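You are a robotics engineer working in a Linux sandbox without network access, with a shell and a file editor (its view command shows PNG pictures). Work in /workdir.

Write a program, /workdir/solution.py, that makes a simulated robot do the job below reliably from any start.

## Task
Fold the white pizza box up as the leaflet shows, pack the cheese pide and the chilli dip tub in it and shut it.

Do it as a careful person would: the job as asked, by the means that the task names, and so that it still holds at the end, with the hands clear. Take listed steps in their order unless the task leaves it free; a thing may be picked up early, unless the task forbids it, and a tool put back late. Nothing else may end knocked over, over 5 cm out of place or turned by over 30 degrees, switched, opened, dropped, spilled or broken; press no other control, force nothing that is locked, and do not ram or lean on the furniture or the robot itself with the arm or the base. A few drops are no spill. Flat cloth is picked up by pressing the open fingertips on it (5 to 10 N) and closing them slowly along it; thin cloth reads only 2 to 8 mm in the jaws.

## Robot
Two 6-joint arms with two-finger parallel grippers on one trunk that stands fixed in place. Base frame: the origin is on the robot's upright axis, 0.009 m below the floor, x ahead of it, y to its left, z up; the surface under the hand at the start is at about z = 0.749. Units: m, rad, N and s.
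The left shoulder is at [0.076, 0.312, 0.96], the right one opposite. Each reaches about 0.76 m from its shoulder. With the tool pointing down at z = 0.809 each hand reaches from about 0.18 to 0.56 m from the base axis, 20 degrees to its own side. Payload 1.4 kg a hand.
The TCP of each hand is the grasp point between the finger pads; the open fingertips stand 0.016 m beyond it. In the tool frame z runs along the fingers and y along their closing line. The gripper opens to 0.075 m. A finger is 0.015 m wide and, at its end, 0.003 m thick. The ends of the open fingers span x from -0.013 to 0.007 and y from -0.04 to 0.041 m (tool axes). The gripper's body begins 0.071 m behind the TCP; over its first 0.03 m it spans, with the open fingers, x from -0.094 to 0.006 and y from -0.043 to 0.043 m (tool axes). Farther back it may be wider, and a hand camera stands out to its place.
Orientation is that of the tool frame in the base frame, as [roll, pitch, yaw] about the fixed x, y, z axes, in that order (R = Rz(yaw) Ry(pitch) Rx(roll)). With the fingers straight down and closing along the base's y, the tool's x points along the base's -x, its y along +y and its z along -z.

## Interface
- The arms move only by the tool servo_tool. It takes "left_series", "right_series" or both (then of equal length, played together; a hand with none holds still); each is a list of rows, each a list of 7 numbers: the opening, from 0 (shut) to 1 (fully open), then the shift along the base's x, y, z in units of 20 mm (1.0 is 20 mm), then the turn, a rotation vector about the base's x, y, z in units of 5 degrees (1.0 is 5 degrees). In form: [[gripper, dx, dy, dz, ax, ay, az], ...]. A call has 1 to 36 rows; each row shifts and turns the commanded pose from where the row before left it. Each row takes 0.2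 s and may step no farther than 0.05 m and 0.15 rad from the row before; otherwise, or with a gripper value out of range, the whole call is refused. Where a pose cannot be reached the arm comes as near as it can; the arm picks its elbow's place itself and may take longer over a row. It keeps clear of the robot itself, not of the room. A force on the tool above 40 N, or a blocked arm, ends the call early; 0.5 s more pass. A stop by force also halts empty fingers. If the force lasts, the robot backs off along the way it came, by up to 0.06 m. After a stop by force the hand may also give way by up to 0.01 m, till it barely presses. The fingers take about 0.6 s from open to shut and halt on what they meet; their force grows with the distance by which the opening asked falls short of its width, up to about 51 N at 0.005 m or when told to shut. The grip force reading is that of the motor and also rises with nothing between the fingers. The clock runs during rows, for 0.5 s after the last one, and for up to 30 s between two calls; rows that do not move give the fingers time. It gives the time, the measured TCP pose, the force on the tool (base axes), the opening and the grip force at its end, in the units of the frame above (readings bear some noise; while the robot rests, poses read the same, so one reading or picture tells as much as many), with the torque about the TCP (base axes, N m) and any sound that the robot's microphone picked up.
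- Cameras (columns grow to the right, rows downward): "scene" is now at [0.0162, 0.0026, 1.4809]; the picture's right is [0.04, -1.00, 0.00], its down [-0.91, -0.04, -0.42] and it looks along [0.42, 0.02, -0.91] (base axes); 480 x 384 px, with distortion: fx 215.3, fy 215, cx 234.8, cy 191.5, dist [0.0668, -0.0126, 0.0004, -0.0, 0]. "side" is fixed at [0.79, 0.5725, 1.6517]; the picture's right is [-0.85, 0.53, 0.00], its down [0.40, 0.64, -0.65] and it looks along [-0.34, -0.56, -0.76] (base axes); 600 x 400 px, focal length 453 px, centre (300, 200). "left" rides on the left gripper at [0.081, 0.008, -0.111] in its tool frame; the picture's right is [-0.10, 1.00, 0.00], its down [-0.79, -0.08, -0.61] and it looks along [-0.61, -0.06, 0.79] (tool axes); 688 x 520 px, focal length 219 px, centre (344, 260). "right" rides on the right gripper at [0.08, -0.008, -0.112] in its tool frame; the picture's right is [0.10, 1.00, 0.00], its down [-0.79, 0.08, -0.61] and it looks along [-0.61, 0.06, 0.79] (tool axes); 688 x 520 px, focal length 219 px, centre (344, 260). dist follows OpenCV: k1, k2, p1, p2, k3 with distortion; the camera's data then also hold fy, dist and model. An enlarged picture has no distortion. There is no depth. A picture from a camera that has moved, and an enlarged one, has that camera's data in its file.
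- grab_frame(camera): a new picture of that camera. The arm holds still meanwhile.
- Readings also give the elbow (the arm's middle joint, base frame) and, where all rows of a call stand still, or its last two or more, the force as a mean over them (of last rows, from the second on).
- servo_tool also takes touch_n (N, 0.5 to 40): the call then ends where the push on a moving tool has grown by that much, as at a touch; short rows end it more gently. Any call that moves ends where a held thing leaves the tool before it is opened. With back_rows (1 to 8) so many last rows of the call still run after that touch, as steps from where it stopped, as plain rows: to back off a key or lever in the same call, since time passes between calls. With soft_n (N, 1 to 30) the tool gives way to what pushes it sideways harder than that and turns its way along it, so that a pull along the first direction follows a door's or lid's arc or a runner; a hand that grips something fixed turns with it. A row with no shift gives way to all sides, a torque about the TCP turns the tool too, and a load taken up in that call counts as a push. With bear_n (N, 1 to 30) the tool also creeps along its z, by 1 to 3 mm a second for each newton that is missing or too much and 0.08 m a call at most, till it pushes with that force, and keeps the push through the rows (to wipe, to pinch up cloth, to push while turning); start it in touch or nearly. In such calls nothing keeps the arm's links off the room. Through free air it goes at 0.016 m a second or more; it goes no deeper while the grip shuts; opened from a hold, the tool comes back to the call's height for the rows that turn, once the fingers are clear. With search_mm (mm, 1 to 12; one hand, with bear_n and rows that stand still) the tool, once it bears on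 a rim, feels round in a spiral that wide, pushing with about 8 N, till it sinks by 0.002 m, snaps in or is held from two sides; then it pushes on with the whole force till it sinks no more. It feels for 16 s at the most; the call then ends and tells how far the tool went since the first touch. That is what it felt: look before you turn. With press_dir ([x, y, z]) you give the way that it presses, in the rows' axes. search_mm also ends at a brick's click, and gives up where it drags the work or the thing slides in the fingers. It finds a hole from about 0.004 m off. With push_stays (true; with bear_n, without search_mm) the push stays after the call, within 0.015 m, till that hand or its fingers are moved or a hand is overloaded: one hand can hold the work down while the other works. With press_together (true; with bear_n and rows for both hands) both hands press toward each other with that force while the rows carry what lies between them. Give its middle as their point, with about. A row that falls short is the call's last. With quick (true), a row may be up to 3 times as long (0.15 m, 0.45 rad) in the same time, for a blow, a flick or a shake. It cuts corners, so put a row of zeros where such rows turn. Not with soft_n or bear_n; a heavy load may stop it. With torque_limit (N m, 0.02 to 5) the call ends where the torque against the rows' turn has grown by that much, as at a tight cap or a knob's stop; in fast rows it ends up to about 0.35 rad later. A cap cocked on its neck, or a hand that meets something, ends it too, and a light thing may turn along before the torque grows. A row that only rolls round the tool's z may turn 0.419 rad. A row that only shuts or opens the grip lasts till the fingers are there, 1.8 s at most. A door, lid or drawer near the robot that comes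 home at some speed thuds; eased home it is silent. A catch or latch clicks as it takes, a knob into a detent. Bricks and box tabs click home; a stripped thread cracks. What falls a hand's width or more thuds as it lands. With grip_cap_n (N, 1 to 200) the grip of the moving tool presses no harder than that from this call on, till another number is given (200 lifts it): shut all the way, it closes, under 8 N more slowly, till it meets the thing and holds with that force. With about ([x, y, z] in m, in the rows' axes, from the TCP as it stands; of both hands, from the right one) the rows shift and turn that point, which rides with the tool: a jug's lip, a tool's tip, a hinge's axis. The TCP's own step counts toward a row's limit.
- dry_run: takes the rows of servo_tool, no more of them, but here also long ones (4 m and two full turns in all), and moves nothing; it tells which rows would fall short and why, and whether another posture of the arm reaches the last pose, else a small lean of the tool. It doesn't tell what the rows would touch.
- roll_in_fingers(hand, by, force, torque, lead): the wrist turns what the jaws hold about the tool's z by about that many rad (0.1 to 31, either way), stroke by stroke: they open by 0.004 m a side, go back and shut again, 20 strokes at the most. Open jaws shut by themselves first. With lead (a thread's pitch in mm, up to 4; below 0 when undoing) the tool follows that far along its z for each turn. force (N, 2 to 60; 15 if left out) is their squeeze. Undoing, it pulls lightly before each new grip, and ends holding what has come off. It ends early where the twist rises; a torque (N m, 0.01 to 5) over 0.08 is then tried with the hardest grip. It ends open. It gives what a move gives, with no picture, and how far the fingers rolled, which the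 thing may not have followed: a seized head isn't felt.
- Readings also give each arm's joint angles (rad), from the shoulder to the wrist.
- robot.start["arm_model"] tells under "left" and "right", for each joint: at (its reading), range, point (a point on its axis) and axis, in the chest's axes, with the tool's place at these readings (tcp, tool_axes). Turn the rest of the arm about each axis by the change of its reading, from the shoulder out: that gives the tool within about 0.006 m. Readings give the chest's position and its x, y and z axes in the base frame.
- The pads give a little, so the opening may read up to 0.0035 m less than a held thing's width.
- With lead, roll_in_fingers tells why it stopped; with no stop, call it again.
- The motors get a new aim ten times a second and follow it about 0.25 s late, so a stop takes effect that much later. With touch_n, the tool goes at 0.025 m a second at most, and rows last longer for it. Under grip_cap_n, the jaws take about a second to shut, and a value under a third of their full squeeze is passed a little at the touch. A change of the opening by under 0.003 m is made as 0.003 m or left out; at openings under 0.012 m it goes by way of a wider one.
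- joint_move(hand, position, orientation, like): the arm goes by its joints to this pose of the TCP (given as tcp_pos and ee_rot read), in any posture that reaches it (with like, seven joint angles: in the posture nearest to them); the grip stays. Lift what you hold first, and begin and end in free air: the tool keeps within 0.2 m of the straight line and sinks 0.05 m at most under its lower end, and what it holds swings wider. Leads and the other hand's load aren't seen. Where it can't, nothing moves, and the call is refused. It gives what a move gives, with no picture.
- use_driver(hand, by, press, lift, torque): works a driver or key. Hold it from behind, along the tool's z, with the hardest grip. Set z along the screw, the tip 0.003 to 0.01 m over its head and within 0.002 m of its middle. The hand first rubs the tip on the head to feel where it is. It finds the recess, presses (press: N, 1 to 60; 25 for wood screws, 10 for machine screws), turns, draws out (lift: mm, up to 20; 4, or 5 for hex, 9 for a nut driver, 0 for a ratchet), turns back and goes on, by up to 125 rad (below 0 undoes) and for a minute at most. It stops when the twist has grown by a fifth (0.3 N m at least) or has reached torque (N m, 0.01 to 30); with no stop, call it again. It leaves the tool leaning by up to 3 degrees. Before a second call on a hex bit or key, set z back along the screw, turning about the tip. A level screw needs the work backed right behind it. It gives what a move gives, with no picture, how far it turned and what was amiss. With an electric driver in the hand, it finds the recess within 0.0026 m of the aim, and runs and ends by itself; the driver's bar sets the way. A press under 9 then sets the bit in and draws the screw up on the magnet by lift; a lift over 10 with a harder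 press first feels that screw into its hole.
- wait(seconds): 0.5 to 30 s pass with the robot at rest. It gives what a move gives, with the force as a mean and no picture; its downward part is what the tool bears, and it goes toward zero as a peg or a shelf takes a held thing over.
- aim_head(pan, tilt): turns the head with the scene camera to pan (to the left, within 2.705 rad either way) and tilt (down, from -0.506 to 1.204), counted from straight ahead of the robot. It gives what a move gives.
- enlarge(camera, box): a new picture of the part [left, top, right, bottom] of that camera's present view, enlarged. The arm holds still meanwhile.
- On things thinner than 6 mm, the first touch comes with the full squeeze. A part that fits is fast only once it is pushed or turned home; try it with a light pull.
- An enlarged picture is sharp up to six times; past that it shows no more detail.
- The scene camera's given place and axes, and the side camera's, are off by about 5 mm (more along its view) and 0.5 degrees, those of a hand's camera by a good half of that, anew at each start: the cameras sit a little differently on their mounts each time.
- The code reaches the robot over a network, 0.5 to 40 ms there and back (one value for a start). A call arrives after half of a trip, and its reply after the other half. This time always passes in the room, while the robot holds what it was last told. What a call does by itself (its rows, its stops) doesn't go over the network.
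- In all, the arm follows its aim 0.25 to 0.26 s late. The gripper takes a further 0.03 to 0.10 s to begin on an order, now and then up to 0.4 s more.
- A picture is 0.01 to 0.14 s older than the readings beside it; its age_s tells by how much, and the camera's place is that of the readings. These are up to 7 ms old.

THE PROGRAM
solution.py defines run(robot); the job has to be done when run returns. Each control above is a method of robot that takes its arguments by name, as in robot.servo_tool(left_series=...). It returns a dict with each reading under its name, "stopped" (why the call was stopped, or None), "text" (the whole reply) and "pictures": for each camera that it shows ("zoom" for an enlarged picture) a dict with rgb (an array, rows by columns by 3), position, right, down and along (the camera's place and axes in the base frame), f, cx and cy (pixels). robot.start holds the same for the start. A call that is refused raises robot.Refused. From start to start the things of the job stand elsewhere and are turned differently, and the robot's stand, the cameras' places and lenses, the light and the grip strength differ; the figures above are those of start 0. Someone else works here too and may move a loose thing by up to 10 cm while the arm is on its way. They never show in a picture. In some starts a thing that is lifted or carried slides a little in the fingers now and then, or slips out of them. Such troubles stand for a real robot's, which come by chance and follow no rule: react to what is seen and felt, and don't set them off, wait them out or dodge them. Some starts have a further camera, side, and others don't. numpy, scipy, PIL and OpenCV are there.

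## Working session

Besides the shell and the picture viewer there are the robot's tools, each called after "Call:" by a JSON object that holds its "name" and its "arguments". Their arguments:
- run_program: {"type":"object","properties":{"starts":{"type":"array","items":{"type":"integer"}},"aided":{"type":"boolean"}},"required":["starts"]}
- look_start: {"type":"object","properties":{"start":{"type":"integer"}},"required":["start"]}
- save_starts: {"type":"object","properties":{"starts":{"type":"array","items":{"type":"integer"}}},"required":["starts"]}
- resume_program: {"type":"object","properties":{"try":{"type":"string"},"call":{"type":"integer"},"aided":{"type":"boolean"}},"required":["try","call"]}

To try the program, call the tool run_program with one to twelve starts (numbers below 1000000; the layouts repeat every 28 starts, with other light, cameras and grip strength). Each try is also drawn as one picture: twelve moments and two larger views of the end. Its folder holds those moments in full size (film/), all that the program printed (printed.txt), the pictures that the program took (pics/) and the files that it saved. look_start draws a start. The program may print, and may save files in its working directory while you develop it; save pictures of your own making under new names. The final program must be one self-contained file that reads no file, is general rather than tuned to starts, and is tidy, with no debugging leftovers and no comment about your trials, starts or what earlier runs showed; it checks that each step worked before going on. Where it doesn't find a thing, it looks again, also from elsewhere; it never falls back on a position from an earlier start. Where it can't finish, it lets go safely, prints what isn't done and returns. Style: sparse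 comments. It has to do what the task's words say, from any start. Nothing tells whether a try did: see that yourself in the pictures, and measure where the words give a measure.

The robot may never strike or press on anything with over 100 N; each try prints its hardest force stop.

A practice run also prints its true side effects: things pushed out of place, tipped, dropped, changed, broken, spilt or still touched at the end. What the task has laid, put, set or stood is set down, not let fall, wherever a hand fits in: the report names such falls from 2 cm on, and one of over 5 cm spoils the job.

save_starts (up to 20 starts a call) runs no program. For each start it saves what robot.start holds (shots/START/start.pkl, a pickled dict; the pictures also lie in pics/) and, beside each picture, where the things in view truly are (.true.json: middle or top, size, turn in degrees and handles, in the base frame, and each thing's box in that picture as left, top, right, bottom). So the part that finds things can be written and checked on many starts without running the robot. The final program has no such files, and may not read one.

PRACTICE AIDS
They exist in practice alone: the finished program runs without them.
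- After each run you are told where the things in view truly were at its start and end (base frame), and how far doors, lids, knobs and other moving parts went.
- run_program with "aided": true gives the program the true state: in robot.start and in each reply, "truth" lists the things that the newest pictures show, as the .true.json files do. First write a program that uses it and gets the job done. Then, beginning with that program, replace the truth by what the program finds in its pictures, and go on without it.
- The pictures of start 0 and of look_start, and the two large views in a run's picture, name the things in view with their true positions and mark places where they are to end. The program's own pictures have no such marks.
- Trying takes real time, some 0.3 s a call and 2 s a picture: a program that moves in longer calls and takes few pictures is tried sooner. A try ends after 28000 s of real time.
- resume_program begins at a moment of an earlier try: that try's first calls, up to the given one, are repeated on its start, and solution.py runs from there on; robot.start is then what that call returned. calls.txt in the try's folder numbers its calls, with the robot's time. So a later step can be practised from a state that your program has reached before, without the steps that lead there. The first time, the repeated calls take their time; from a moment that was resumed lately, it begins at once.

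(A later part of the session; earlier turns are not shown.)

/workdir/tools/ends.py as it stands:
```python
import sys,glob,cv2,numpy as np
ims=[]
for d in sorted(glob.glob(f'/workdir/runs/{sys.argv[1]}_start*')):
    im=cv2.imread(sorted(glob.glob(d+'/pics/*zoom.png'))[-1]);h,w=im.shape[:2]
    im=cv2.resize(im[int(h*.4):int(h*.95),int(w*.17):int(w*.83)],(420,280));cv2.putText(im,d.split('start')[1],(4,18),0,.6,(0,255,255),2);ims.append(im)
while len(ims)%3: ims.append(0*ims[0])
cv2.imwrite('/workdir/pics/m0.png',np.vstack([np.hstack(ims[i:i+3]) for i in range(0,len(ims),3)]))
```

Call:
{"name": "run_program", "arguments": {"starts": [342,343,344,345,346,347,348,349,350,351,352,353]}}

```text
start 342: the program ran to its end; ended at 954 s after 422 calls; force stops 0; side effects: none; picture: runs/102_start342/film.png
truly, at the start (base frame, m): white pizza box middle [0.371, -0.026, 0.741], turned -71.0 degrees; cheese pide middle [0.371, 0.346, 0.756], turned -53.0 degrees; white pizza box inside top [0.373, -0.025, 0.742], turned -71.0 degrees; chilli dip tub middle [0.447, -0.265, 0.755], turned -109.0 degrees; white pizza box front wall middle [0.282, -0.056, 0.741], turned to -0.0 degrees (shut 90.0, open 0.0); white pizza box left back ear middle [0.413, 0.141, 0.741], turned to 0.0 degrees (shut 90.0, open 0.0); white pizza box wall top middle [0.257, -0.065, 0.741], turned to -0.0 degrees (shut 90.0, open 0.0); white pizza box left side middle [0.324, 0.111, 0.741], turned to 0.0 degrees (shut 90.0, open 0.0); white pizza box right front ear middle [0.327, -0.193, 0.741], turned to -0.0 degrees (shut 90.0, open 0.0); white pizza box inner wall middle [0.234, -0.073, 0.741], turned to 0.0 degrees (shut 90.0, open 0.0); white pizza box right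 side middle [0.418, -0.162, 0.741], turned to 0.0 degrees (shut 90.0, open 0.0); white pizza box left lid wing middle [0.503, 0.162, 0.741], turned to 0.0 degrees (shut 90.0, open 0.0); white pizza box left front ear middle [0.233, 0.079, 0.741], turned to -0.0 degrees (shut 90.0, open 0.0); pide board middle [0.371, 0.346, 0.742], turned -141.0 degrees; white pizza box back wall middle [0.46, 0.005, 0.741], turned to -0.0 degrees (shut 90.0, open 0.0); white pizza box right back ear middle [0.506, -0.131, 0.741], turned to 0.0 degrees (shut 90.0, open 0.0)
truly, at the end (base frame, m): white pizza box middle [0.364, -0.008, 0.741], turned -93.0 degrees; cheese pide middle [0.365, 0.0, 0.753], turned -98.0 degrees; white pizza box inside top [0.366, -0.008, 0.742], turned -93.0 degrees; chilli dip tub middle [0.395, -0.083, 0.758], turned -112.0 degrees; pide board middle [0.371, 0.346, 0.742], turned -141.0 degrees
truly, parts that move: white pizza box front wall turns from 90 (shut) to 0 (open) degrees: -0 at the start, -0 to 91.2 on the way, 89.3 at the end; white pizza box left back ear turns from 90 (shut) to 0 (open) degrees: 0 at the start, -23.8 to 147.5 on the way, 86.5 at the end; white pizza box wall top turns from 90 (shut) to 0 (open) degrees: -0 at the start, -0 to 98.3 on the way, 87.1 at the end; white pizza box left side turns from 90 (shut) to 0 (open) degrees: 0 at the start, 0 to 144.6 on the way, 90 at the end; white pizza box right front ear turns from 90 (shut) to 0 (open) degrees: -0 at the start, -28.4 to 152.6 on the way, 89.6 at the end; white pizza box inner wall turns from 90 (shut) to 0 (open) degrees: 0 at the start, 0 to 108.8 on the way, 92 at the end; white pizza box right side turns from 90 (shut) to 0 (open) degrees: 0 at the start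, 0 to 146.7 on the way, 90 at the end; white pizza box left lid wing turns from 90 (shut) to 0 (open) degrees: 0 at the start, 0 to 149.9 on the way, 89.1 at the end
The box is folded, packed and shut.

start 343: the program ran to its end; ended at 1039 s after 460 calls; force stops 0; side effects: none; picture: runs/102_start343/film.png
truly, at the start (base frame, m): white pizza box middle [0.397, 0.043, 0.734], turned -94.0 degrees; cheese pide middle [0.496, 0.372, 0.749], turned 45.0 degrees; white pizza box inside top [0.399, 0.042, 0.735], turned -94.0 degrees; chilli dip tub middle [0.351, -0.216, 0.748], turned 119.0 degrees; white pizza box right front ear middle [0.291, -0.095, 0.734], turned to -0.0 degrees (shut 90.0, open 0.0); white pizza box wall top middle [0.277, 0.05, 0.734], turned to -0.0 degrees (shut 90.0, open 0.0); white pizza box inner wall middle [0.252, 0.052, 0.734], turned to -0.0 degrees (shut 90.0, open 0.0); white pizza box front wall middle [0.303, 0.049, 0.734], turned to -0.0 degrees (shut 90.0, open 0.0); white pizza box right side middle [0.388, -0.101, 0.734], turned to 0.0 degrees (shut 90.0, open 0.0); white pizza box left front ear middle [0.31, 0.193, 0.734], turned to -0.0 degrees (shut 90.0, open 0.0); white pizza box left side middle [0.407, 0.186, 0.734], turned to 0.0 degrees (shut 90.0, open 0.0); white pizza box right back ear middle [0.481, -0.107, 0.734], turned to 0.0 degrees (shut 90.0, open 0.0); white pizza box back wall middle [0.491, 0.036, 0.734], turned to -0.0 degrees (shut 90.0, open 0.0); white pizza box left back ear middle [0.5, 0.18, 0.734], turned to 0.0 degrees (shut 90.0, open 0.0); white pizza box right lid wing middle [0.574, -0.103, 0.734], turned to 0.0 degrees (shut 90.0, open 0.0); white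 pizza box lid middle [0.58, 0.03, 0.734], turned to -0.0 degrees (shut 90.0, open 0.0)
truly, at the end (base frame, m): white pizza box middle [0.372, 0.005, 0.734], turned -92.0 degrees; cheese pide middle [0.369, 0.015, 0.746], turned -98.0 degrees; white pizza box inside top [0.374, 0.005, 0.735], turned -92.0 degrees; chilli dip tub middle [0.403, -0.065, 0.751], turned 87.0 degrees; pide board middle [0.496, 0.372, 0.735], turned -43.0 degrees
truly, parts that move: white pizza box right front ear turns from 90 (shut) to 0 (open) degrees: -0 at the start, -71.1 to 157.9 on the way, 89.6 at the end; white pizza box wall top turns from 90 (shut) to 0 (open) degrees: -0 at the start, -0 to 97.8 on the way, 89.4 at the end; white pizza box inner wall turns from 90 (shut) to 0 (open) degrees: -0 at the start, -0 to 109.8 on the way, 89.7 at the end; white pizza box front wall turns from 90 (shut) to 0 (open) degrees: -0 at the start, -0 to 91.6 on the way, 89.3 at the end; white pizza box right side turns from 90 (shut) to 0 (open) degrees: 0 at the start, 0 to 158.4 on the way, 89.9 at the end; white pizza box left front ear turns from 90 (shut) to 0 (open) degrees: -0 at the start, -23.4 to 152.1 on the way, 89.6 at the end; white pizza box left side turns from 90 (shut) to 0 (open) degrees: 0 at the start, 0 to 144.4 on the way, 90.5 at the end; white pizza box right back ear turns from 90 (shut) to 0 (open) degrees: 0 at the start, -71.1 to 154.2 on the way, 89.4 at the end
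The box is folded, packed and shut.

start 344: the program ran to its end; ended at 996 s after 448 calls; force stops 0; side effects: none; picture: runs/102_start344/film.png
truly, at the start (base frame, m): white pizza box middle [0.443, -0.097, 0.74], turned -117.0 degrees; cheese pide middle [0.519, 0.28, 0.755], turned -8.0 degrees; white pizza box inside top [0.444, -0.098, 0.741], turned -117.0 degrees; chilli dip tub middle [0.492, -0.304, 0.754], turned 118.0 degrees; pide board middle [0.519, 0.28, 0.741], turned -96.0 degrees; white pizza box right side middle [0.377, -0.225, 0.74], turned to 0.0 degrees (shut 90.0, open 0.0); white pizza box right front ear middle [0.291, -0.181, 0.74], turned to -0.0 degrees (shut 90.0, open 0.0); white pizza box right back ear middle [0.461, -0.268, 0.74], turned to -0.0 degrees (shut 90.0, open 0.0); white pizza box right lid wing middle [0.548, -0.301, 0.74], turned to 0.0 degrees (shut 90.0, open 0.0)
truly, at the end (base frame, m): white pizza box middle [0.375, -0.007, 0.74], turned -93.0 degrees; cheese pide middle [0.372, -0.001, 0.752], turned -99.0 degrees; white pizza box inside top [0.376, -0.007, 0.741], turned -93.0 degrees; chilli dip tub middle [0.405, -0.076, 0.757], turned 115.0 degrees
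truly, parts that move: white pizza box right side turns from 90 (shut) to 0 (open) degrees: 0 at the start, 0 to 146.5 on the way, 90.5 at the end; white pizza box right front ear turns from 90 (shut) to 0 (open) degrees: -0 at the start, -27.9 to 152.3 on the way, 89.6 at the end; white pizza box right back ear turns from 90 (shut) to 0 (open) degrees: -0 at the start, -27.9 to 153.6 on the way, 89.4 at the end; white pizza box right lid wing turns from 90 (shut) to 0 (open) degrees: 0 at the start, 0 to 149.5 on the way, 89 at the end; white pizza box left front ear turns from 90 (shut) to 0 (open) degrees: 0 at the start, -24.6 to 152.2 on the way, 89.6 at the end; white pizza box front wall turns from 90 (shut) to 0 (open) degrees: -0 at the start, -0 to 91.4 on the way, 89.3 at the end; white pizza box wall top turns from 90 (shut) to 0 (open) degrees: -0 at the start, -0 to 97.5 on the way, 88.9 at the end; white pizza box inner wall turns from 90 (shut) to 0 (open) degrees: 0 at the start, 0 to 110.4 on the way, 90.2 at the end
The box is folded, packed and shut.

start 345: the program ran to its end; ended at 1029 s after 455 calls; force stops 0; side effects: none; picture: runs/102_start345/film.png
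truly, at the start (base frame, m): white pizza box middle [0.49, -0.073, 0.733], turned 10.0 degrees; cheese pide middle [0.367, 0.319, 0.749], turned 179.0 degrees; white pizza box inside top [0.489, -0.071, 0.735], turned 10.0 degrees; chilli dip tub middle [0.51, -0.362, 0.748], turned -41.0 degrees; pide board middle [0.367, 0.319, 0.735], turned 91.0 degrees; white pizza box lid flap middle [0.443, 0.191, 0.733], turned to 0.0 degrees (shut 90.0, open 0.0); white pizza box left front ear middle [0.365, -0.193, 0.733], turned to -0.0 degrees (shut 90.0, open 0.0); white pizza box inner wall middle [0.515, -0.216, 0.733], turned to 0.0 degrees (shut 90.0, open 0.0); white pizza box lid middle [0.458, 0.108, 0.733], turned to 0.0 degrees (shut 90.0, open 0.0)
truly, at the end (base frame, m): white pizza box middle [0.375, 0.006, 0.733], turned -91.0 degrees; cheese pide middle [0.371, 0.015, 0.746], turned 83.0 degrees; white pizza box inside top [0.377, 0.006, 0.735], turned -91.0 degrees; chilli dip tub middle [0.407, -0.065, 0.751], turned -43.0 degrees; pide board middle [0.367, 0.319, 0.735], turned 91.0 degrees
truly, parts that move: white pizza box lid flap turns from 90 (shut) to 0 (open) degrees: 0 at the start, -14.6 to 128.2 on the way, 86.3 at the end; white pizza box left front ear turns from 90 (shut) to 0 (open) degrees: -0 at the start, -22.8 to 153.3 on the way, 89.6 at the end; white pizza box inner wall turns from 90 (shut) to 0 (open) degrees: 0 at the start, 0 to 110.1 on the way, 93.2 at the end; white pizza box lid turns from 90 (shut) to 0 (open) degrees: 0 at the start, -0.7 to 93.3 on the way, 93.3 at the end; white pizza box left lid wing turns from 90 (shut) to 0 (open) degrees: 0 at the start, 0 to 147.2 on the way, 87.9 at the end; white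 pizza box back wall turns from 90 (shut) to 0 (open) degrees: -0 at the start, -0.9 to 89.6 on the way, 89.6 at the end; white pizza box left back ear turns from 90 (shut) to 0 (open) degrees: 0 at the start, -22.7 to 152.5 on the way, 90 at the end; white pizza box left side turns from 90 (shut) to 0 (open) degrees: 0 at the start, 0 to 144.2 on the way, 90.5 at the end
The box is folded, packed and shut.

start 346: the program ran to its end; ended at 981 s after 440 calls; force stops 0; side effects: none; picture: runs/102_start346/film.png
truly, at the start (base frame, m): white pizza box middle [0.37, 0.034, 0.74], turned -97.0 degrees; cheese pide middle [0.373, 0.498, 0.755], turned 143.0 degrees; white pizza box inside top [0.371, 0.034, 0.741], turned -97.0 degrees; chilli dip tub middle [0.409, -0.217, 0.754], turned -159.0 degrees; white pizza box right front ear middle [0.256, -0.097, 0.74], turned to -0.0 degrees (shut 90.0, open 0.0); white pizza box front wall middle [0.276, 0.045, 0.74], turned to -0.0 degrees (shut 90.0, open 0.0); white pizza box wall top middle [0.25, 0.049, 0.74], turned to -0.0 degrees (shut 90.0, open 0.0); white pizza box inner wall middle [0.225, 0.052, 0.74], turned to 0.0 degrees (shut 90.0, open 0.0); white pizza box right side middle [0.352, -0.109, 0.74], turned to 0.0 degrees (shut 90.0, open 0.0); white pizza box left front ear middle [0.291, 0.189, 0.74], turned to -0.0 degrees (shut 90.0, open 0.0); white pizza box right back ear middle [0.445, -0.12, 0.74], turned to 0.0 degrees (shut 90.0, open 0.0); white pizza box left side middle [0.387, 0.177, 0.74], turned to 0.0 degrees (shut 90.0, open 0.0); white pizza box back wall middle [0.463, 0.023, 0.74], turned to -0.0 degrees (shut 90.0, open 0.0); white pizza box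 left back ear middle [0.48, 0.165, 0.74], turned to 0.0 degrees (shut 90.0, open 0.0); white pizza box right lid wing middle [0.538, -0.122, 0.74], turned to 0.0 degrees (shut 90.0, open 0.0); white pizza box lid middle [0.552, 0.012, 0.74], turned to 0.0 degrees (shut 90.0, open 0.0)
truly, at the end (base frame, m): white pizza box middle [0.378, 0.004, 0.74], turned -91.0 degrees; cheese pide middle [0.375, 0.009, 0.752], turned 83.0 degrees; white pizza box inside top [0.38, 0.004, 0.741], turned -91.0 degrees; chilli dip tub middle [0.411, -0.068, 0.757], turned -156.0 degrees; pide board middle [0.373, 0.498, 0.741], turned 55.0 degrees
truly, parts that move: white pizza box right front ear turns from 90 (shut) to 0 (open) degrees: -0 at the start, -30.6 to 153.1 on the way, 89.6 at the end; white pizza box front wall turns from 90 (shut) to 0 (open) degrees: -0 at the start, -0 to 90.9 on the way, 89.4 at the end; white pizza box wall top turns from 90 (shut) to 0 (open) degrees: -0 at the start, -0 to 96.5 on the way, 86.4 at the end; white pizza box inner wall turns from 90 (shut) to 0 (open) degrees: 0 at the start, 0 to 109.8 on the way, 92.6 at the end; white pizza box right side turns from 90 (shut) to 0 (open) degrees: 0 at the start, 0 to 147.3 on the way, 89.5 at the end; white pizza box left front ear turns from 90 (shut) to 0 (open) degrees: -0 at the start, -27.9 to 152.6 on the way, 89.6 at the end; white pizza box right back ear turns from 90 (shut) to 0 (open) degrees: 0 at the start, -30.5 to 147.3 on the way, 89.4 at the end; white pizza box left side turns from 90 (shut) to 0 (open) degrees: 0 at the start, 0 to 146.5 on the way, 90.4 at the end
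Trouble (pack the tub): the tub is not where it was seen
The box is folded, packed and shut.

start 347: the program ran to its end; ended at 999 s after 441 calls; force stops 0; side effects: none; picture: runs/102_start347/film.png
truly, at the start (base frame, m): white pizza box middle [0.381, -0.014, 0.741], turned -75.0 degrees; cheese pide middle [0.431, 0.243, 0.756], turned 15.0 degrees; white pizza box inside top [0.382, -0.013, 0.742], turned -75.0 degrees; chilli dip tub middle [0.248, -0.238, 0.755], turned -171.0 degrees; white pizza box right front ear middle [0.323, -0.178, 0.741], turned to -0.0 degrees (shut 90.0, open 0.0); white pizza box front wall middle [0.289, -0.037, 0.741], turned to -0.0 degrees (shut 90.0, open 0.0); white pizza box wall top middle [0.264, -0.044, 0.741], turned to -0.0 degrees (shut 90.0, open 0.0); white pizza box inner wall middle [0.24, -0.05, 0.741], turned to -0.0 degrees (shut 90.0, open 0.0); white pizza box right side middle [0.417, -0.153, 0.741], turned to 0.0 degrees (shut 90.0, open 0.0); white pizza box left side middle [0.344, 0.126, 0.741], turned to 0.0 degrees (shut 90.0, open 0.0); white pizza box left front ear middle [0.251, 0.101, 0.741], turned to -0.0 degrees (shut 90.0, open 0.0); white pizza box right back ear middle [0.507, -0.13, 0.741], turned to 0.0 degrees (shut 90.0, open 0.0); white pizza box back wall middle [0.472, 0.01, 0.741], turned to -0.0 degrees (shut 90.0, open 0.0); white pizza box left back ear middle [0.435, 0.149, 0.741], turned to 0.0 degrees (shut 90.0, open 0.0); pide board middle [0.431, 0.243, 0.742], turned -73.0 degrees; white pizza box right lid wing middle [0.594, -0.097, 0.741], turned to 0.0 degrees (shut 90.0, open 0.0)
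truly, at the end (base frame, m): white pizza box middle [0.372, 0.002, 0.741], turned -93.0 degrees; cheese pide middle [0.368, 0.008, 0.753], turned -100.0 degrees; white pizza box inside top [0.374, 0.002, 0.742], turned -93.0 degrees; chilli dip tub middle [0.397, -0.072, 0.758], turned -145.0 degrees; pide board middle [0.431, 0.243, 0.742], turned -73.0 degrees
truly, parts that move: white pizza box right front ear turns from 90 (shut) to 0 (open) degrees: -0 at the start, -27.9 to 152.7 on the way, 89.6 at the end; white pizza box front wall turns from 90 (shut) to 0 (open) degrees: -0 at the start, -0 to 90.9 on the way, 89.3 at the end; white pizza box wall top turns from 90 (shut) to 0 (open) degrees: -0 at the start, -0 to 96.4 on the way, 88 at the end; white pizza box inner wall turns from 90 (shut) to 0 (open) degrees: -0 at the start, -0 to 110.3 on the way, 91 at the end; white pizza box right side turns from 90 (shut) to 0 (open) degrees: 0 at the start, 0 to 146.5 on the way, 89.7 at the end; white pizza box left side turns from 90 (shut) to 0 (open) degrees: 0 at the start, 0 to 151.7 on the way, 89.9 at the end; white pizza box left front ear turns from 90 (shut) to 0 (open) degrees: -0 at the start, -48 to 153.2 on the way, 89.6 at the end; white pizza box right back ear turns from 90 (shut) to 0 (open) degrees: 0 at the start, -27.9 to 153.4 on the way, 89.4 at the end
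The box is folded, packed and shut.

start 348: the program ran to its end; ended at 1013 s after 441 calls; force stops 0; side effects: none; picture: runs/102_start348/film.png
truly, at the start (base frame, m): white pizza box middle [0.321, 0.065, 0.748], turned -123.0 degrees; cheese pide middle [0.357, 0.358, 0.763], turned 1.0 degrees; white pizza box inside top [0.323, 0.064, 0.749], turned -123.0 degrees; chilli dip tub middle [0.396, -0.276, 0.762], turned 99.0 degrees; white pizza box right side middle [0.242, -0.056, 0.748], turned to 0.0 degrees (shut 90.0, open 0.0); white pizza box right back ear middle [0.32, -0.107, 0.748], turned to 0.0 degrees (shut 90.0, open 0.0); white pizza box right front ear middle [0.161, -0.002, 0.748], turned to -0.0 degrees (shut 90.0, open 0.0); white pizza box back wall middle [0.4, 0.013, 0.748], turned to -0.0 degrees (shut 90.0, open 0.0); white pizza box front wall middle [0.243, 0.117, 0.748], turned to -0.0 degrees (shut 90.0, open 0.0); white pizza box right lid wing middle [0.403, -0.15, 0.748], turned to 0.0 degrees (shut 90.0, open 0.0); pide board middle [0.357, 0.358, 0.749], turned -87.0 degrees; white pizza box wall top middle [0.221, 0.131, 0.748], turned to -0.0 degrees (shut 90.0, open 0.0); white pizza box lid middle [0.474, -0.036, 0.748], turned to -0.0 degrees (shut 90.0, open 0.0); white pizza box inner wall middle [0.2, 0.145, 0.748], turned to -0.0 degrees (shut 90.0, open 0.0); white pizza box left side middle [0.401, 0.185, 0.748], turned to 0.0 degrees (shut 90.0, open 0.0); white pizza box left front ear middle [0.32, 0.238, 0.748], turned to -0.0 degrees (shut 90.0, open 0.0)
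truly, at the end (base frame, m): white pizza box middle [0.387, 0.01, 0.748], turned -92.0 degrees; cheese pide middle [0.381, 0.023, 0.76], turned -102.0 degrees; white pizza box inside top [0.389, 0.01, 0.749], turned -92.0 degrees; chilli dip tub middle [0.412, -0.062, 0.765], turned 116.0 degrees; pide board middle [0.357, 0.357, 0.749], turned -87.0 degrees
truly, parts that move: white pizza box right side turns from 90 (shut) to 0 (open) degrees: 0 at the start, 0 to 146.7 on the way, 90 at the end; white pizza box right back ear turns from 90 (shut) to 0 (open) degrees: 0 at the start, -28.2 to 153.9 on the way, 89.4 at the end; white pizza box right front ear turns from 90 (shut) to 0 (open) degrees: -0 at the start, -28.2 to 158 on the way, 89.6 at the end; white pizza box back wall turns from 90 (shut) to 0 (open) degrees: -0 at the start, -0.8 to 90.4 on the way, 87.4 at the end; white pizza box front wall turns from 90 (shut) to 0 (open) degrees: -0 at the start, -0 to 91 on the way, 89.3 at the end; white pizza box right lid wing turns from 90 (shut) to 0 (open) degrees: 0 at the start, 0 to 146.3 on the way, 87.7 at the end; white pizza box wall top turns from 90 (shut) to 0 (open) degrees: -0 at the start, -0 to 98.1 on the way, 89.9 at the end; white pizza box lid turns from 90 (shut) to 0 (open) degrees: -0 at the start, -1.9 to 95.5 on the way, 95.5 at the end
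The box is folded, packed and shut.

start 349: the program ran to its end; ended at 1044 s after 463 calls; force stops 0; side effects: none; picture: runs/102_start349/film.png
truly, at the start (base frame, m): white pizza box middle [0.422, 0.026, 0.74], turned -95.0 degrees; cheese pide middle [0.441, 0.344, 0.755], turned 36.0 degrees; white pizza box inside top [0.423, 0.026, 0.741], turned -95.0 degrees; chilli dip tub middle [0.448, -0.213, 0.754], turned -39.0 degrees; pide board middle [0.441, 0.344, 0.741], turned -52.0 degrees; white pizza box right front ear middle [0.312, -0.109, 0.74], turned to -0.0 degrees (shut 90.0, open 0.0); white pizza box left front ear middle [0.338, 0.178, 0.74], turned to -0.0 degrees (shut 90.0, open 0.0); white pizza box right side middle [0.408, -0.118, 0.74], turned to 0.0 degrees (shut 90.0, open 0.0)
truly, at the end (base frame, m): white pizza box middle [0.383, -0.002, 0.74], turned -92.0 degrees; cheese pide middle [0.381, 0.004, 0.752], turned -98.0 degrees; white pizza box inside top [0.385, -0.002, 0.741], turned -92.0 degrees; chilli dip tub middle [0.416, -0.074, 0.757], turned -41.0 degrees; pide board middle [0.441, 0.344, 0.741], turned -52.0 degrees
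truly, parts that move: white pizza box right front ear turns from 90 (shut) to 0 (open) degrees: -0 at the start, -72.7 to 158.3 on the way, 89.6 at the end; white pizza box left front ear turns from 90 (shut) to 0 (open) degrees: -0 at the start, -34.4 to 152.2 on the way, 89.6 at the end; white pizza box right side turns from 90 (shut) to 0 (open) degrees: 0 at the start, 0 to 158.9 on the way, 89.6 at the end; white pizza box left side turns from 90 (shut) to 0 (open) degrees: 0 at the start, 0 to 148.1 on the way, 89.6 at the end; white pizza box front wall turns from 90 (shut) to 0 (open) degrees: -0 at the start, -0 to 91.3 on the way, 89.3 at the end; white pizza box wall top turns from 90 (shut) to 0 (open) degrees: -0 at the start, -0 to 94.7 on the way, 87 at the end; white pizza box left back ear turns from 90 (shut) to 0 (open) degrees: 0 at the start, -34.4 to 152.9 on the way, 90 at the end; white pizza box inner wall turns from 90 (shut) to 0 (open) degrees: -0 at the start, -0 to 109.2 on the way, 92.1 at the end
The box is folded, packed and shut.

start 350: the program ran to its end; ended at 1093 s after 492 calls; force stops 0; side effects: none; picture: runs/102_start350/film.png
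truly, at the start (base frame, m): white pizza box middle [0.499, 0.091, 0.732], turned 115.0 degrees; cheese pide middle [0.469, 0.42, 0.747], turned -165.0 degrees; white pizza box inside top [0.498, 0.09, 0.733], turned 115.0 degrees; chilli dip tub middle [0.342, -0.26, 0.746], turned -60.0 degrees; white pizza box right back ear middle [0.353, 0.18, 0.732], turned to 0.0 degrees (shut 90.0, open 0.0); white pizza box right side middle [0.438, 0.221, 0.732], turned to 0.0 degrees (shut 90.0, open 0.0); white pizza box right lid wing middle [0.274, 0.132, 0.732], turned to 0.0 degrees (shut 90.0, open 0.0); white pizza box right front ear middle [0.525, 0.262, 0.732], turned to -0.0 degrees (shut 90.0, open 0.0); white pizza box lid flap middle [0.257, -0.024, 0.732], turned to 0.0 degrees (shut 90.0, open 0.0); white pizza box back wall middle [0.414, 0.05, 0.732], turned to -0.0 degrees (shut 90.0, open 0.0); white pizza box lid middle [0.334, 0.012, 0.732], turned to 0.0 degrees (shut 90.0, open 0.0); pide board middle [0.469, 0.42, 0.733], turned 107.0 degrees; white pizza box left lid wing middle [0.389, -0.11, 0.732], turned to 0.0 degrees (shut 90.0, open 0.0); white pizza box front wall middle [0.585, 0.131, 0.732], turned to -0.0 degrees (shut 90.0, open 0.0); white pizza box wall top middle [0.608, 0.142, 0.732], turned to -0.0 degrees (shut 90.0, open 0.0); white pizza box left back ear middle [0.477, -0.079, 0.732], turned to 0.0 degrees (shut 90.0, open 0.0)
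truly, at the end (base frame, m): white pizza box middle [0.375, 0.001, 0.732], turned -93.0 degrees; cheese pide middle [0.371, 0.009, 0.744], turned 81.0 degrees; white pizza box inside top [0.377, 0.001, 0.733], turned -93.0 degrees; chilli dip tub middle [0.406, -0.07, 0.749], turned -59.0 degrees; pide board middle [0.469, 0.418, 0.733], turned 107.0 degrees
truly, parts that move: white pizza box right back ear turns from 90 (shut) to 0 (open) degrees: 0 at the start, -27.9 to 148.1 on the way, 89.4 at the end; white pizza box right side turns from 90 (shut) to 0 (open) degrees: 0 at the start, 0 to 146.3 on the way, 90.7 at the end; white pizza box right lid wing turns from 90 (shut) to 0 (open) degrees: 0 at the start, 0 to 147.7 on the way, 88.1 at the end; white pizza box right front ear turns from 90 (shut) to 0 (open) degrees: -0 at the start, -27.9 to 152.5 on the way, 89.6 at the end; white pizza box lid flap turns from 90 (shut) to 0 (open) degrees: 0 at the start, -16.3 to 127.9 on the way, 84.6 at the end; white pizza box back wall turns from 90 (shut) to 0 (open) degrees: -0 at the start, -0.9 to 89.7 on the way, 88.6 at the end; white pizza box lid turns from 90 (shut) to 0 (open) degrees: 0 at the start, -0.9 to 95 on the way, 95 at the end; white pizza box left lid wing turns from 90 (shut) to 0 (open) degrees: 0 at the start, 0 to 146.7 on the way, 87.7 at the end
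The box is folded, packed and shut.

start 351: the program ran to its end; ended at 945 s after 410 calls; force stops 0; side effects: none; picture: runs/102_start351/film.png
truly, at the start (base frame, m): white pizza box middle [0.379, -0.096, 0.749], turned -96.0 degrees; cheese pide middle [0.403, 0.286, 0.765], turned -130.0 degrees; white pizza box inside top [0.381, -0.096, 0.751], turned -96.0 degrees; chilli dip tub middle [0.488, -0.338, 0.764], turned 66.0 degrees; white pizza box left front ear middle [0.297, 0.057, 0.749], turned to -0.0 degrees (shut 90.0, open 0.0); white pizza box left side middle [0.394, 0.048, 0.749], turned to 0.0 degrees (shut 90.0, open 0.0); white pizza box left back ear middle [0.487, 0.038, 0.749], turned to 0.0 degrees (shut 90.0, open 0.0); pide board middle [0.403, 0.286, 0.751], turned 142.0 degrees; white pizza box front wall middle [0.286, -0.087, 0.749], turned to -0.0 degrees (shut 90.0, open 0.0); white pizza box wall top middle [0.26, -0.084, 0.749], turned to -0.0 degrees (shut 90.0, open 0.0); white pizza box inner wall middle [0.235, -0.081, 0.749], turned to -0.0 degrees (shut 90.0, open 0.0); white pizza box back wall middle [0.473, -0.105, 0.749], turned to -0.0 degrees (shut 90.0, open 0.0); white pizza box left lid wing middle [0.578, 0.019, 0.749], turned to 0.0 degrees (shut 90.0, open 0.0); white pizza box right front ear middle [0.269, -0.23, 0.749], turned to -0.0 degrees (shut 90.0, open 0.0); white pizza box right side middle [0.365, -0.239, 0.749], turned to 0.0 degrees (shut 90.0, open 0.0); white pizza box lid middle [0.562, -0.114, 0.749], turned to -0.0 degrees (shut 90.0, open 0.0)
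truly, at the end (base frame, m): white pizza box middle [0.365, 0.003, 0.749], turned -93.0 degrees; cheese pide middle [0.363, 0.011, 0.762], turned 82.0 degrees; white pizza box inside top [0.367, 0.003, 0.751], turned -93.0 degrees; chilli dip tub middle [0.397, -0.069, 0.767], turned 62.0 degrees; pide board middle [0.402, 0.286, 0.751], turned 142.0 degrees
truly, parts that move: white pizza box left front ear turns from 90 (shut) to 0 (open) degrees: -0 at the start, -24.6 to 153 on the way, 89.6 at the end; white pizza box left side turns from 90 (shut) to 0 (open) degrees: 0 at the start, 0 to 144.9 on the way, 89.8 at the end; white pizza box left back ear turns from 90 (shut) to 0 (open) degrees: 0 at the start, -24.6 to 154.2 on the way, 90 at the end; white pizza box front wall turns from 90 (shut) to 0 (open) degrees: -0 at the start, -0 to 91 on the way, 89.3 at the end; white pizza box wall top turns from 90 (shut) to 0 (open) degrees: -0 at the start, -0 to 97 on the way, 89.2 at the end; white pizza box inner wall turns from 90 (shut) to 0 (open) degrees: -0 at the start, -0 to 109.7 on the way, 89.9 at the end; white pizza box back wall turns from 90 (shut) to 0 (open) degrees: -0 at the start, -0.8 to 90.5 on the way, 87.9 at the end; white pizza box left lid wing turns from 90 (shut) to 0 (open) degrees: 0 at the start, 0 to 149.1 on the way, 88.8 at the end
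The box is folded, packed and shut.

start 352: the program ran to its end; ended at 1056 s after 470 calls; force stops 0; side effects: none; picture: runs/102_start352/film.png
truly, at the start (base frame, m): white pizza box middle [0.383, 0.071, 0.745], turned 105.0 degrees; cheese pide middle [0.424, 0.549, 0.761], turned -39.0 degrees; white pizza box inside top [0.381, 0.071, 0.747], turned 105.0 degrees; chilli dip tub middle [0.374, -0.157, 0.76], turned -125.0 degrees; white pizza box back wall middle [0.292, 0.047, 0.745], turned to -0.0 degrees (shut 90.0, open 0.0); white pizza box lid middle [0.206, 0.024, 0.745], turned to -0.0 degrees (shut 90.0, open 0.0); white pizza box left lid wing middle [0.238, -0.106, 0.745], turned to 0.0 degrees (shut 90.0, open 0.0); white pizza box left back ear middle [0.329, -0.092, 0.745], turned to 0.0 degrees (shut 90.0, open 0.0); white pizza box lid flap middle [0.124, 0.002, 0.745], turned to -0.0 degrees (shut 90.0, open 0.0); white pizza box left side middle [0.42, -0.068, 0.745], turned to 0.0 degrees (shut 90.0, open 0.0); white pizza box right back ear middle [0.256, 0.186, 0.745], turned to 0.0 degrees (shut 90.0, open 0.0); white pizza box right lid wing middle [0.169, 0.153, 0.745], turned to 0.0 degrees (shut 90.0, open 0.0); white pizza box right side middle [0.346, 0.21, 0.745], turned to 0.0 degrees (shut 90.0, open 0.0); white pizza box front wall middle [0.474, 0.095, 0.745], turned to -0.0 degrees (shut 90.0, open 0.0); white pizza box left front ear middle [0.514, -0.043, 0.745], turned to -0.0 degrees (shut 90.0, open 0.0); white pizza box right front ear middle [0.44, 0.235, 0.745], turned to 0.0 degrees (shut 90.0, open 0.0)
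truly, at the end (base frame, m): white pizza box middle [0.371, -0.001, 0.745], turned -92.0 degrees; cheese pide middle [0.368, 0.006, 0.758], turned -99.0 degrees; white pizza box inside top [0.373, -0.001, 0.747], turned -92.0 degrees; chilli dip tub middle [0.402, -0.072, 0.763], turned -156.0 degrees; pide board middle [0.424, 0.549, 0.747], turned -127.0 degrees
truly, parts that move: white pizza box back wall turns from 90 (shut) to 0 (open) degrees: -0 at the start, -0.9 to 90.5 on the way, 88.9 at the end; white pizza box lid turns from 90 (shut) to 0 (open) degrees: -0 at the start, -0.6 to 94 on the way, 94 at the end; white pizza box left lid wing turns from 90 (shut) to 0 (open) degrees: 0 at the start, 0 to 148.1 on the way, 88.1 at the end; white pizza box left back ear turns from 90 (shut) to 0 (open) degrees: 0 at the start, -26.5 to 155.5 on the way, 90 at the end; white pizza box lid flap turns from 90 (shut) to 0 (open) degrees: -0 at the start, -14.6 to 126 on the way, 86 at the end; white pizza box left side turns from 90 (shut) to 0 (open) degrees: 0 at the start, 0 to 145.5 on the way, 90 at the end; white pizza box right back ear turns from 90 (shut) to 0 (open) degrees: 0 at the start, -27.9 to 150.3 on the way, 89.5 at the end; white pizza box right lid wing turns from 90 (shut) to 0 (open) degrees: 0 at the start, 0 to 145.9 on the way, 87.6 at the end
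The box is folded, packed and shut.

start 353: the program ran to its end; ended at 952 s after 422 calls; force stops 0; side effects: none; picture: runs/102_start353/film.png
truly, at the start (base frame, m): white pizza box middle [0.427, -0.083, 0.745], turned -63.0 degrees; cheese pide middle [0.558, 0.336, 0.761], turned -56.0 degrees; white pizza box inside top [0.429, -0.082, 0.747], turned -63.0 degrees; chilli dip tub middle [0.545, -0.308, 0.76], turned 168.0 degrees; white pizza box inner wall middle [0.298, -0.149, 0.745], turned to 0.0 degrees (shut 90.0, open 0.0); white pizza box wall top middle [0.32, -0.138, 0.745], turned to -0.0 degrees (shut 90.0, open 0.0); white pizza box front wall middle [0.343, -0.126, 0.745], turned to -0.0 degrees (shut 90.0, open 0.0); white pizza box left front ear middle [0.275, 0.001, 0.745], turned to -0.0 degrees (shut 90.0, open 0.0); white pizza box right front ear middle [0.407, -0.255, 0.745], turned to -0.0 degrees (shut 90.0, open 0.0); white pizza box left side middle [0.361, 0.045, 0.745], turned to 0.0 degrees (shut 90.0, open 0.0); white pizza box right side middle [0.493, -0.211, 0.745], turned to 0.0 degrees (shut 90.0, open 0.0); white pizza box back wall middle [0.511, -0.04, 0.745], turned to -0.0 degrees (shut 90.0, open 0.0); white pizza box left back ear middle [0.445, 0.088, 0.745], turned to 0.0 degrees (shut 90.0, open 0.0); white pizza box right back ear middle [0.576, -0.168, 0.745], turned to 0.0 degrees (shut 90.0, open 0.0); pide board middle [0.558, 0.336, 0.747], turned -144.0 degrees; white pizza box lid middle [0.59, 0.0, 0.745], turned to 0.0 degrees (shut 90.0, open 0.0)
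truly, at the end (base frame, m): white pizza box middle [0.378, 0.004, 0.745], turned -92.0 degrees; cheese pide middle [0.369, 0.012, 0.758], turned -101.0 degrees; white pizza box inside top [0.38, 0.004, 0.747], turned -92.0 degrees; chilli dip tub middle [0.404, -0.066, 0.763], turned -114.0 degrees
truly, parts that move: white pizza box inner wall turns from 90 (shut) to 0 (open) degrees: 0 at the start, 0 to 110 on the way, 92.5 at the end; white pizza box wall top turns from 90 (shut) to 0 (open) degrees: -0 at the start, -0 to 95 on the way, 86.6 at the end; white pizza box front wall turns from 90 (shut) to 0 (open) degrees: -0 at the start, -0 to 91.4 on the way, 89.4 at the end; white pizza box left front ear turns from 90 (shut) to 0 (open) degrees: -0 at the start, -23.5 to 152.6 on the way, 89.6 at the end; white pizza box right front ear turns from 90 (shut) to 0 (open) degrees: -0 at the start, -27.5 to 152.4 on the way, 89.6 at the end; white pizza box left side turns from 90 (shut) to 0 (open) degrees: 0 at the start, 0 to 144.5 on the way, 90.9 at the end; white pizza box right side turns from 90 (shut) to 0 (open) degrees: 0 at the start, 0 to 145.9 on the way, 89.9 at the end; white pizza box back wall turns from 90 (shut) to 0 (open) degrees: -0 at the start, -0.8 to 90.5 on the way, 87.4 at the end
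The box is folded, packed and shut.
```

```bash
cd /workdir && python3 tools/ends.py 102
```

```text
(no output)
```

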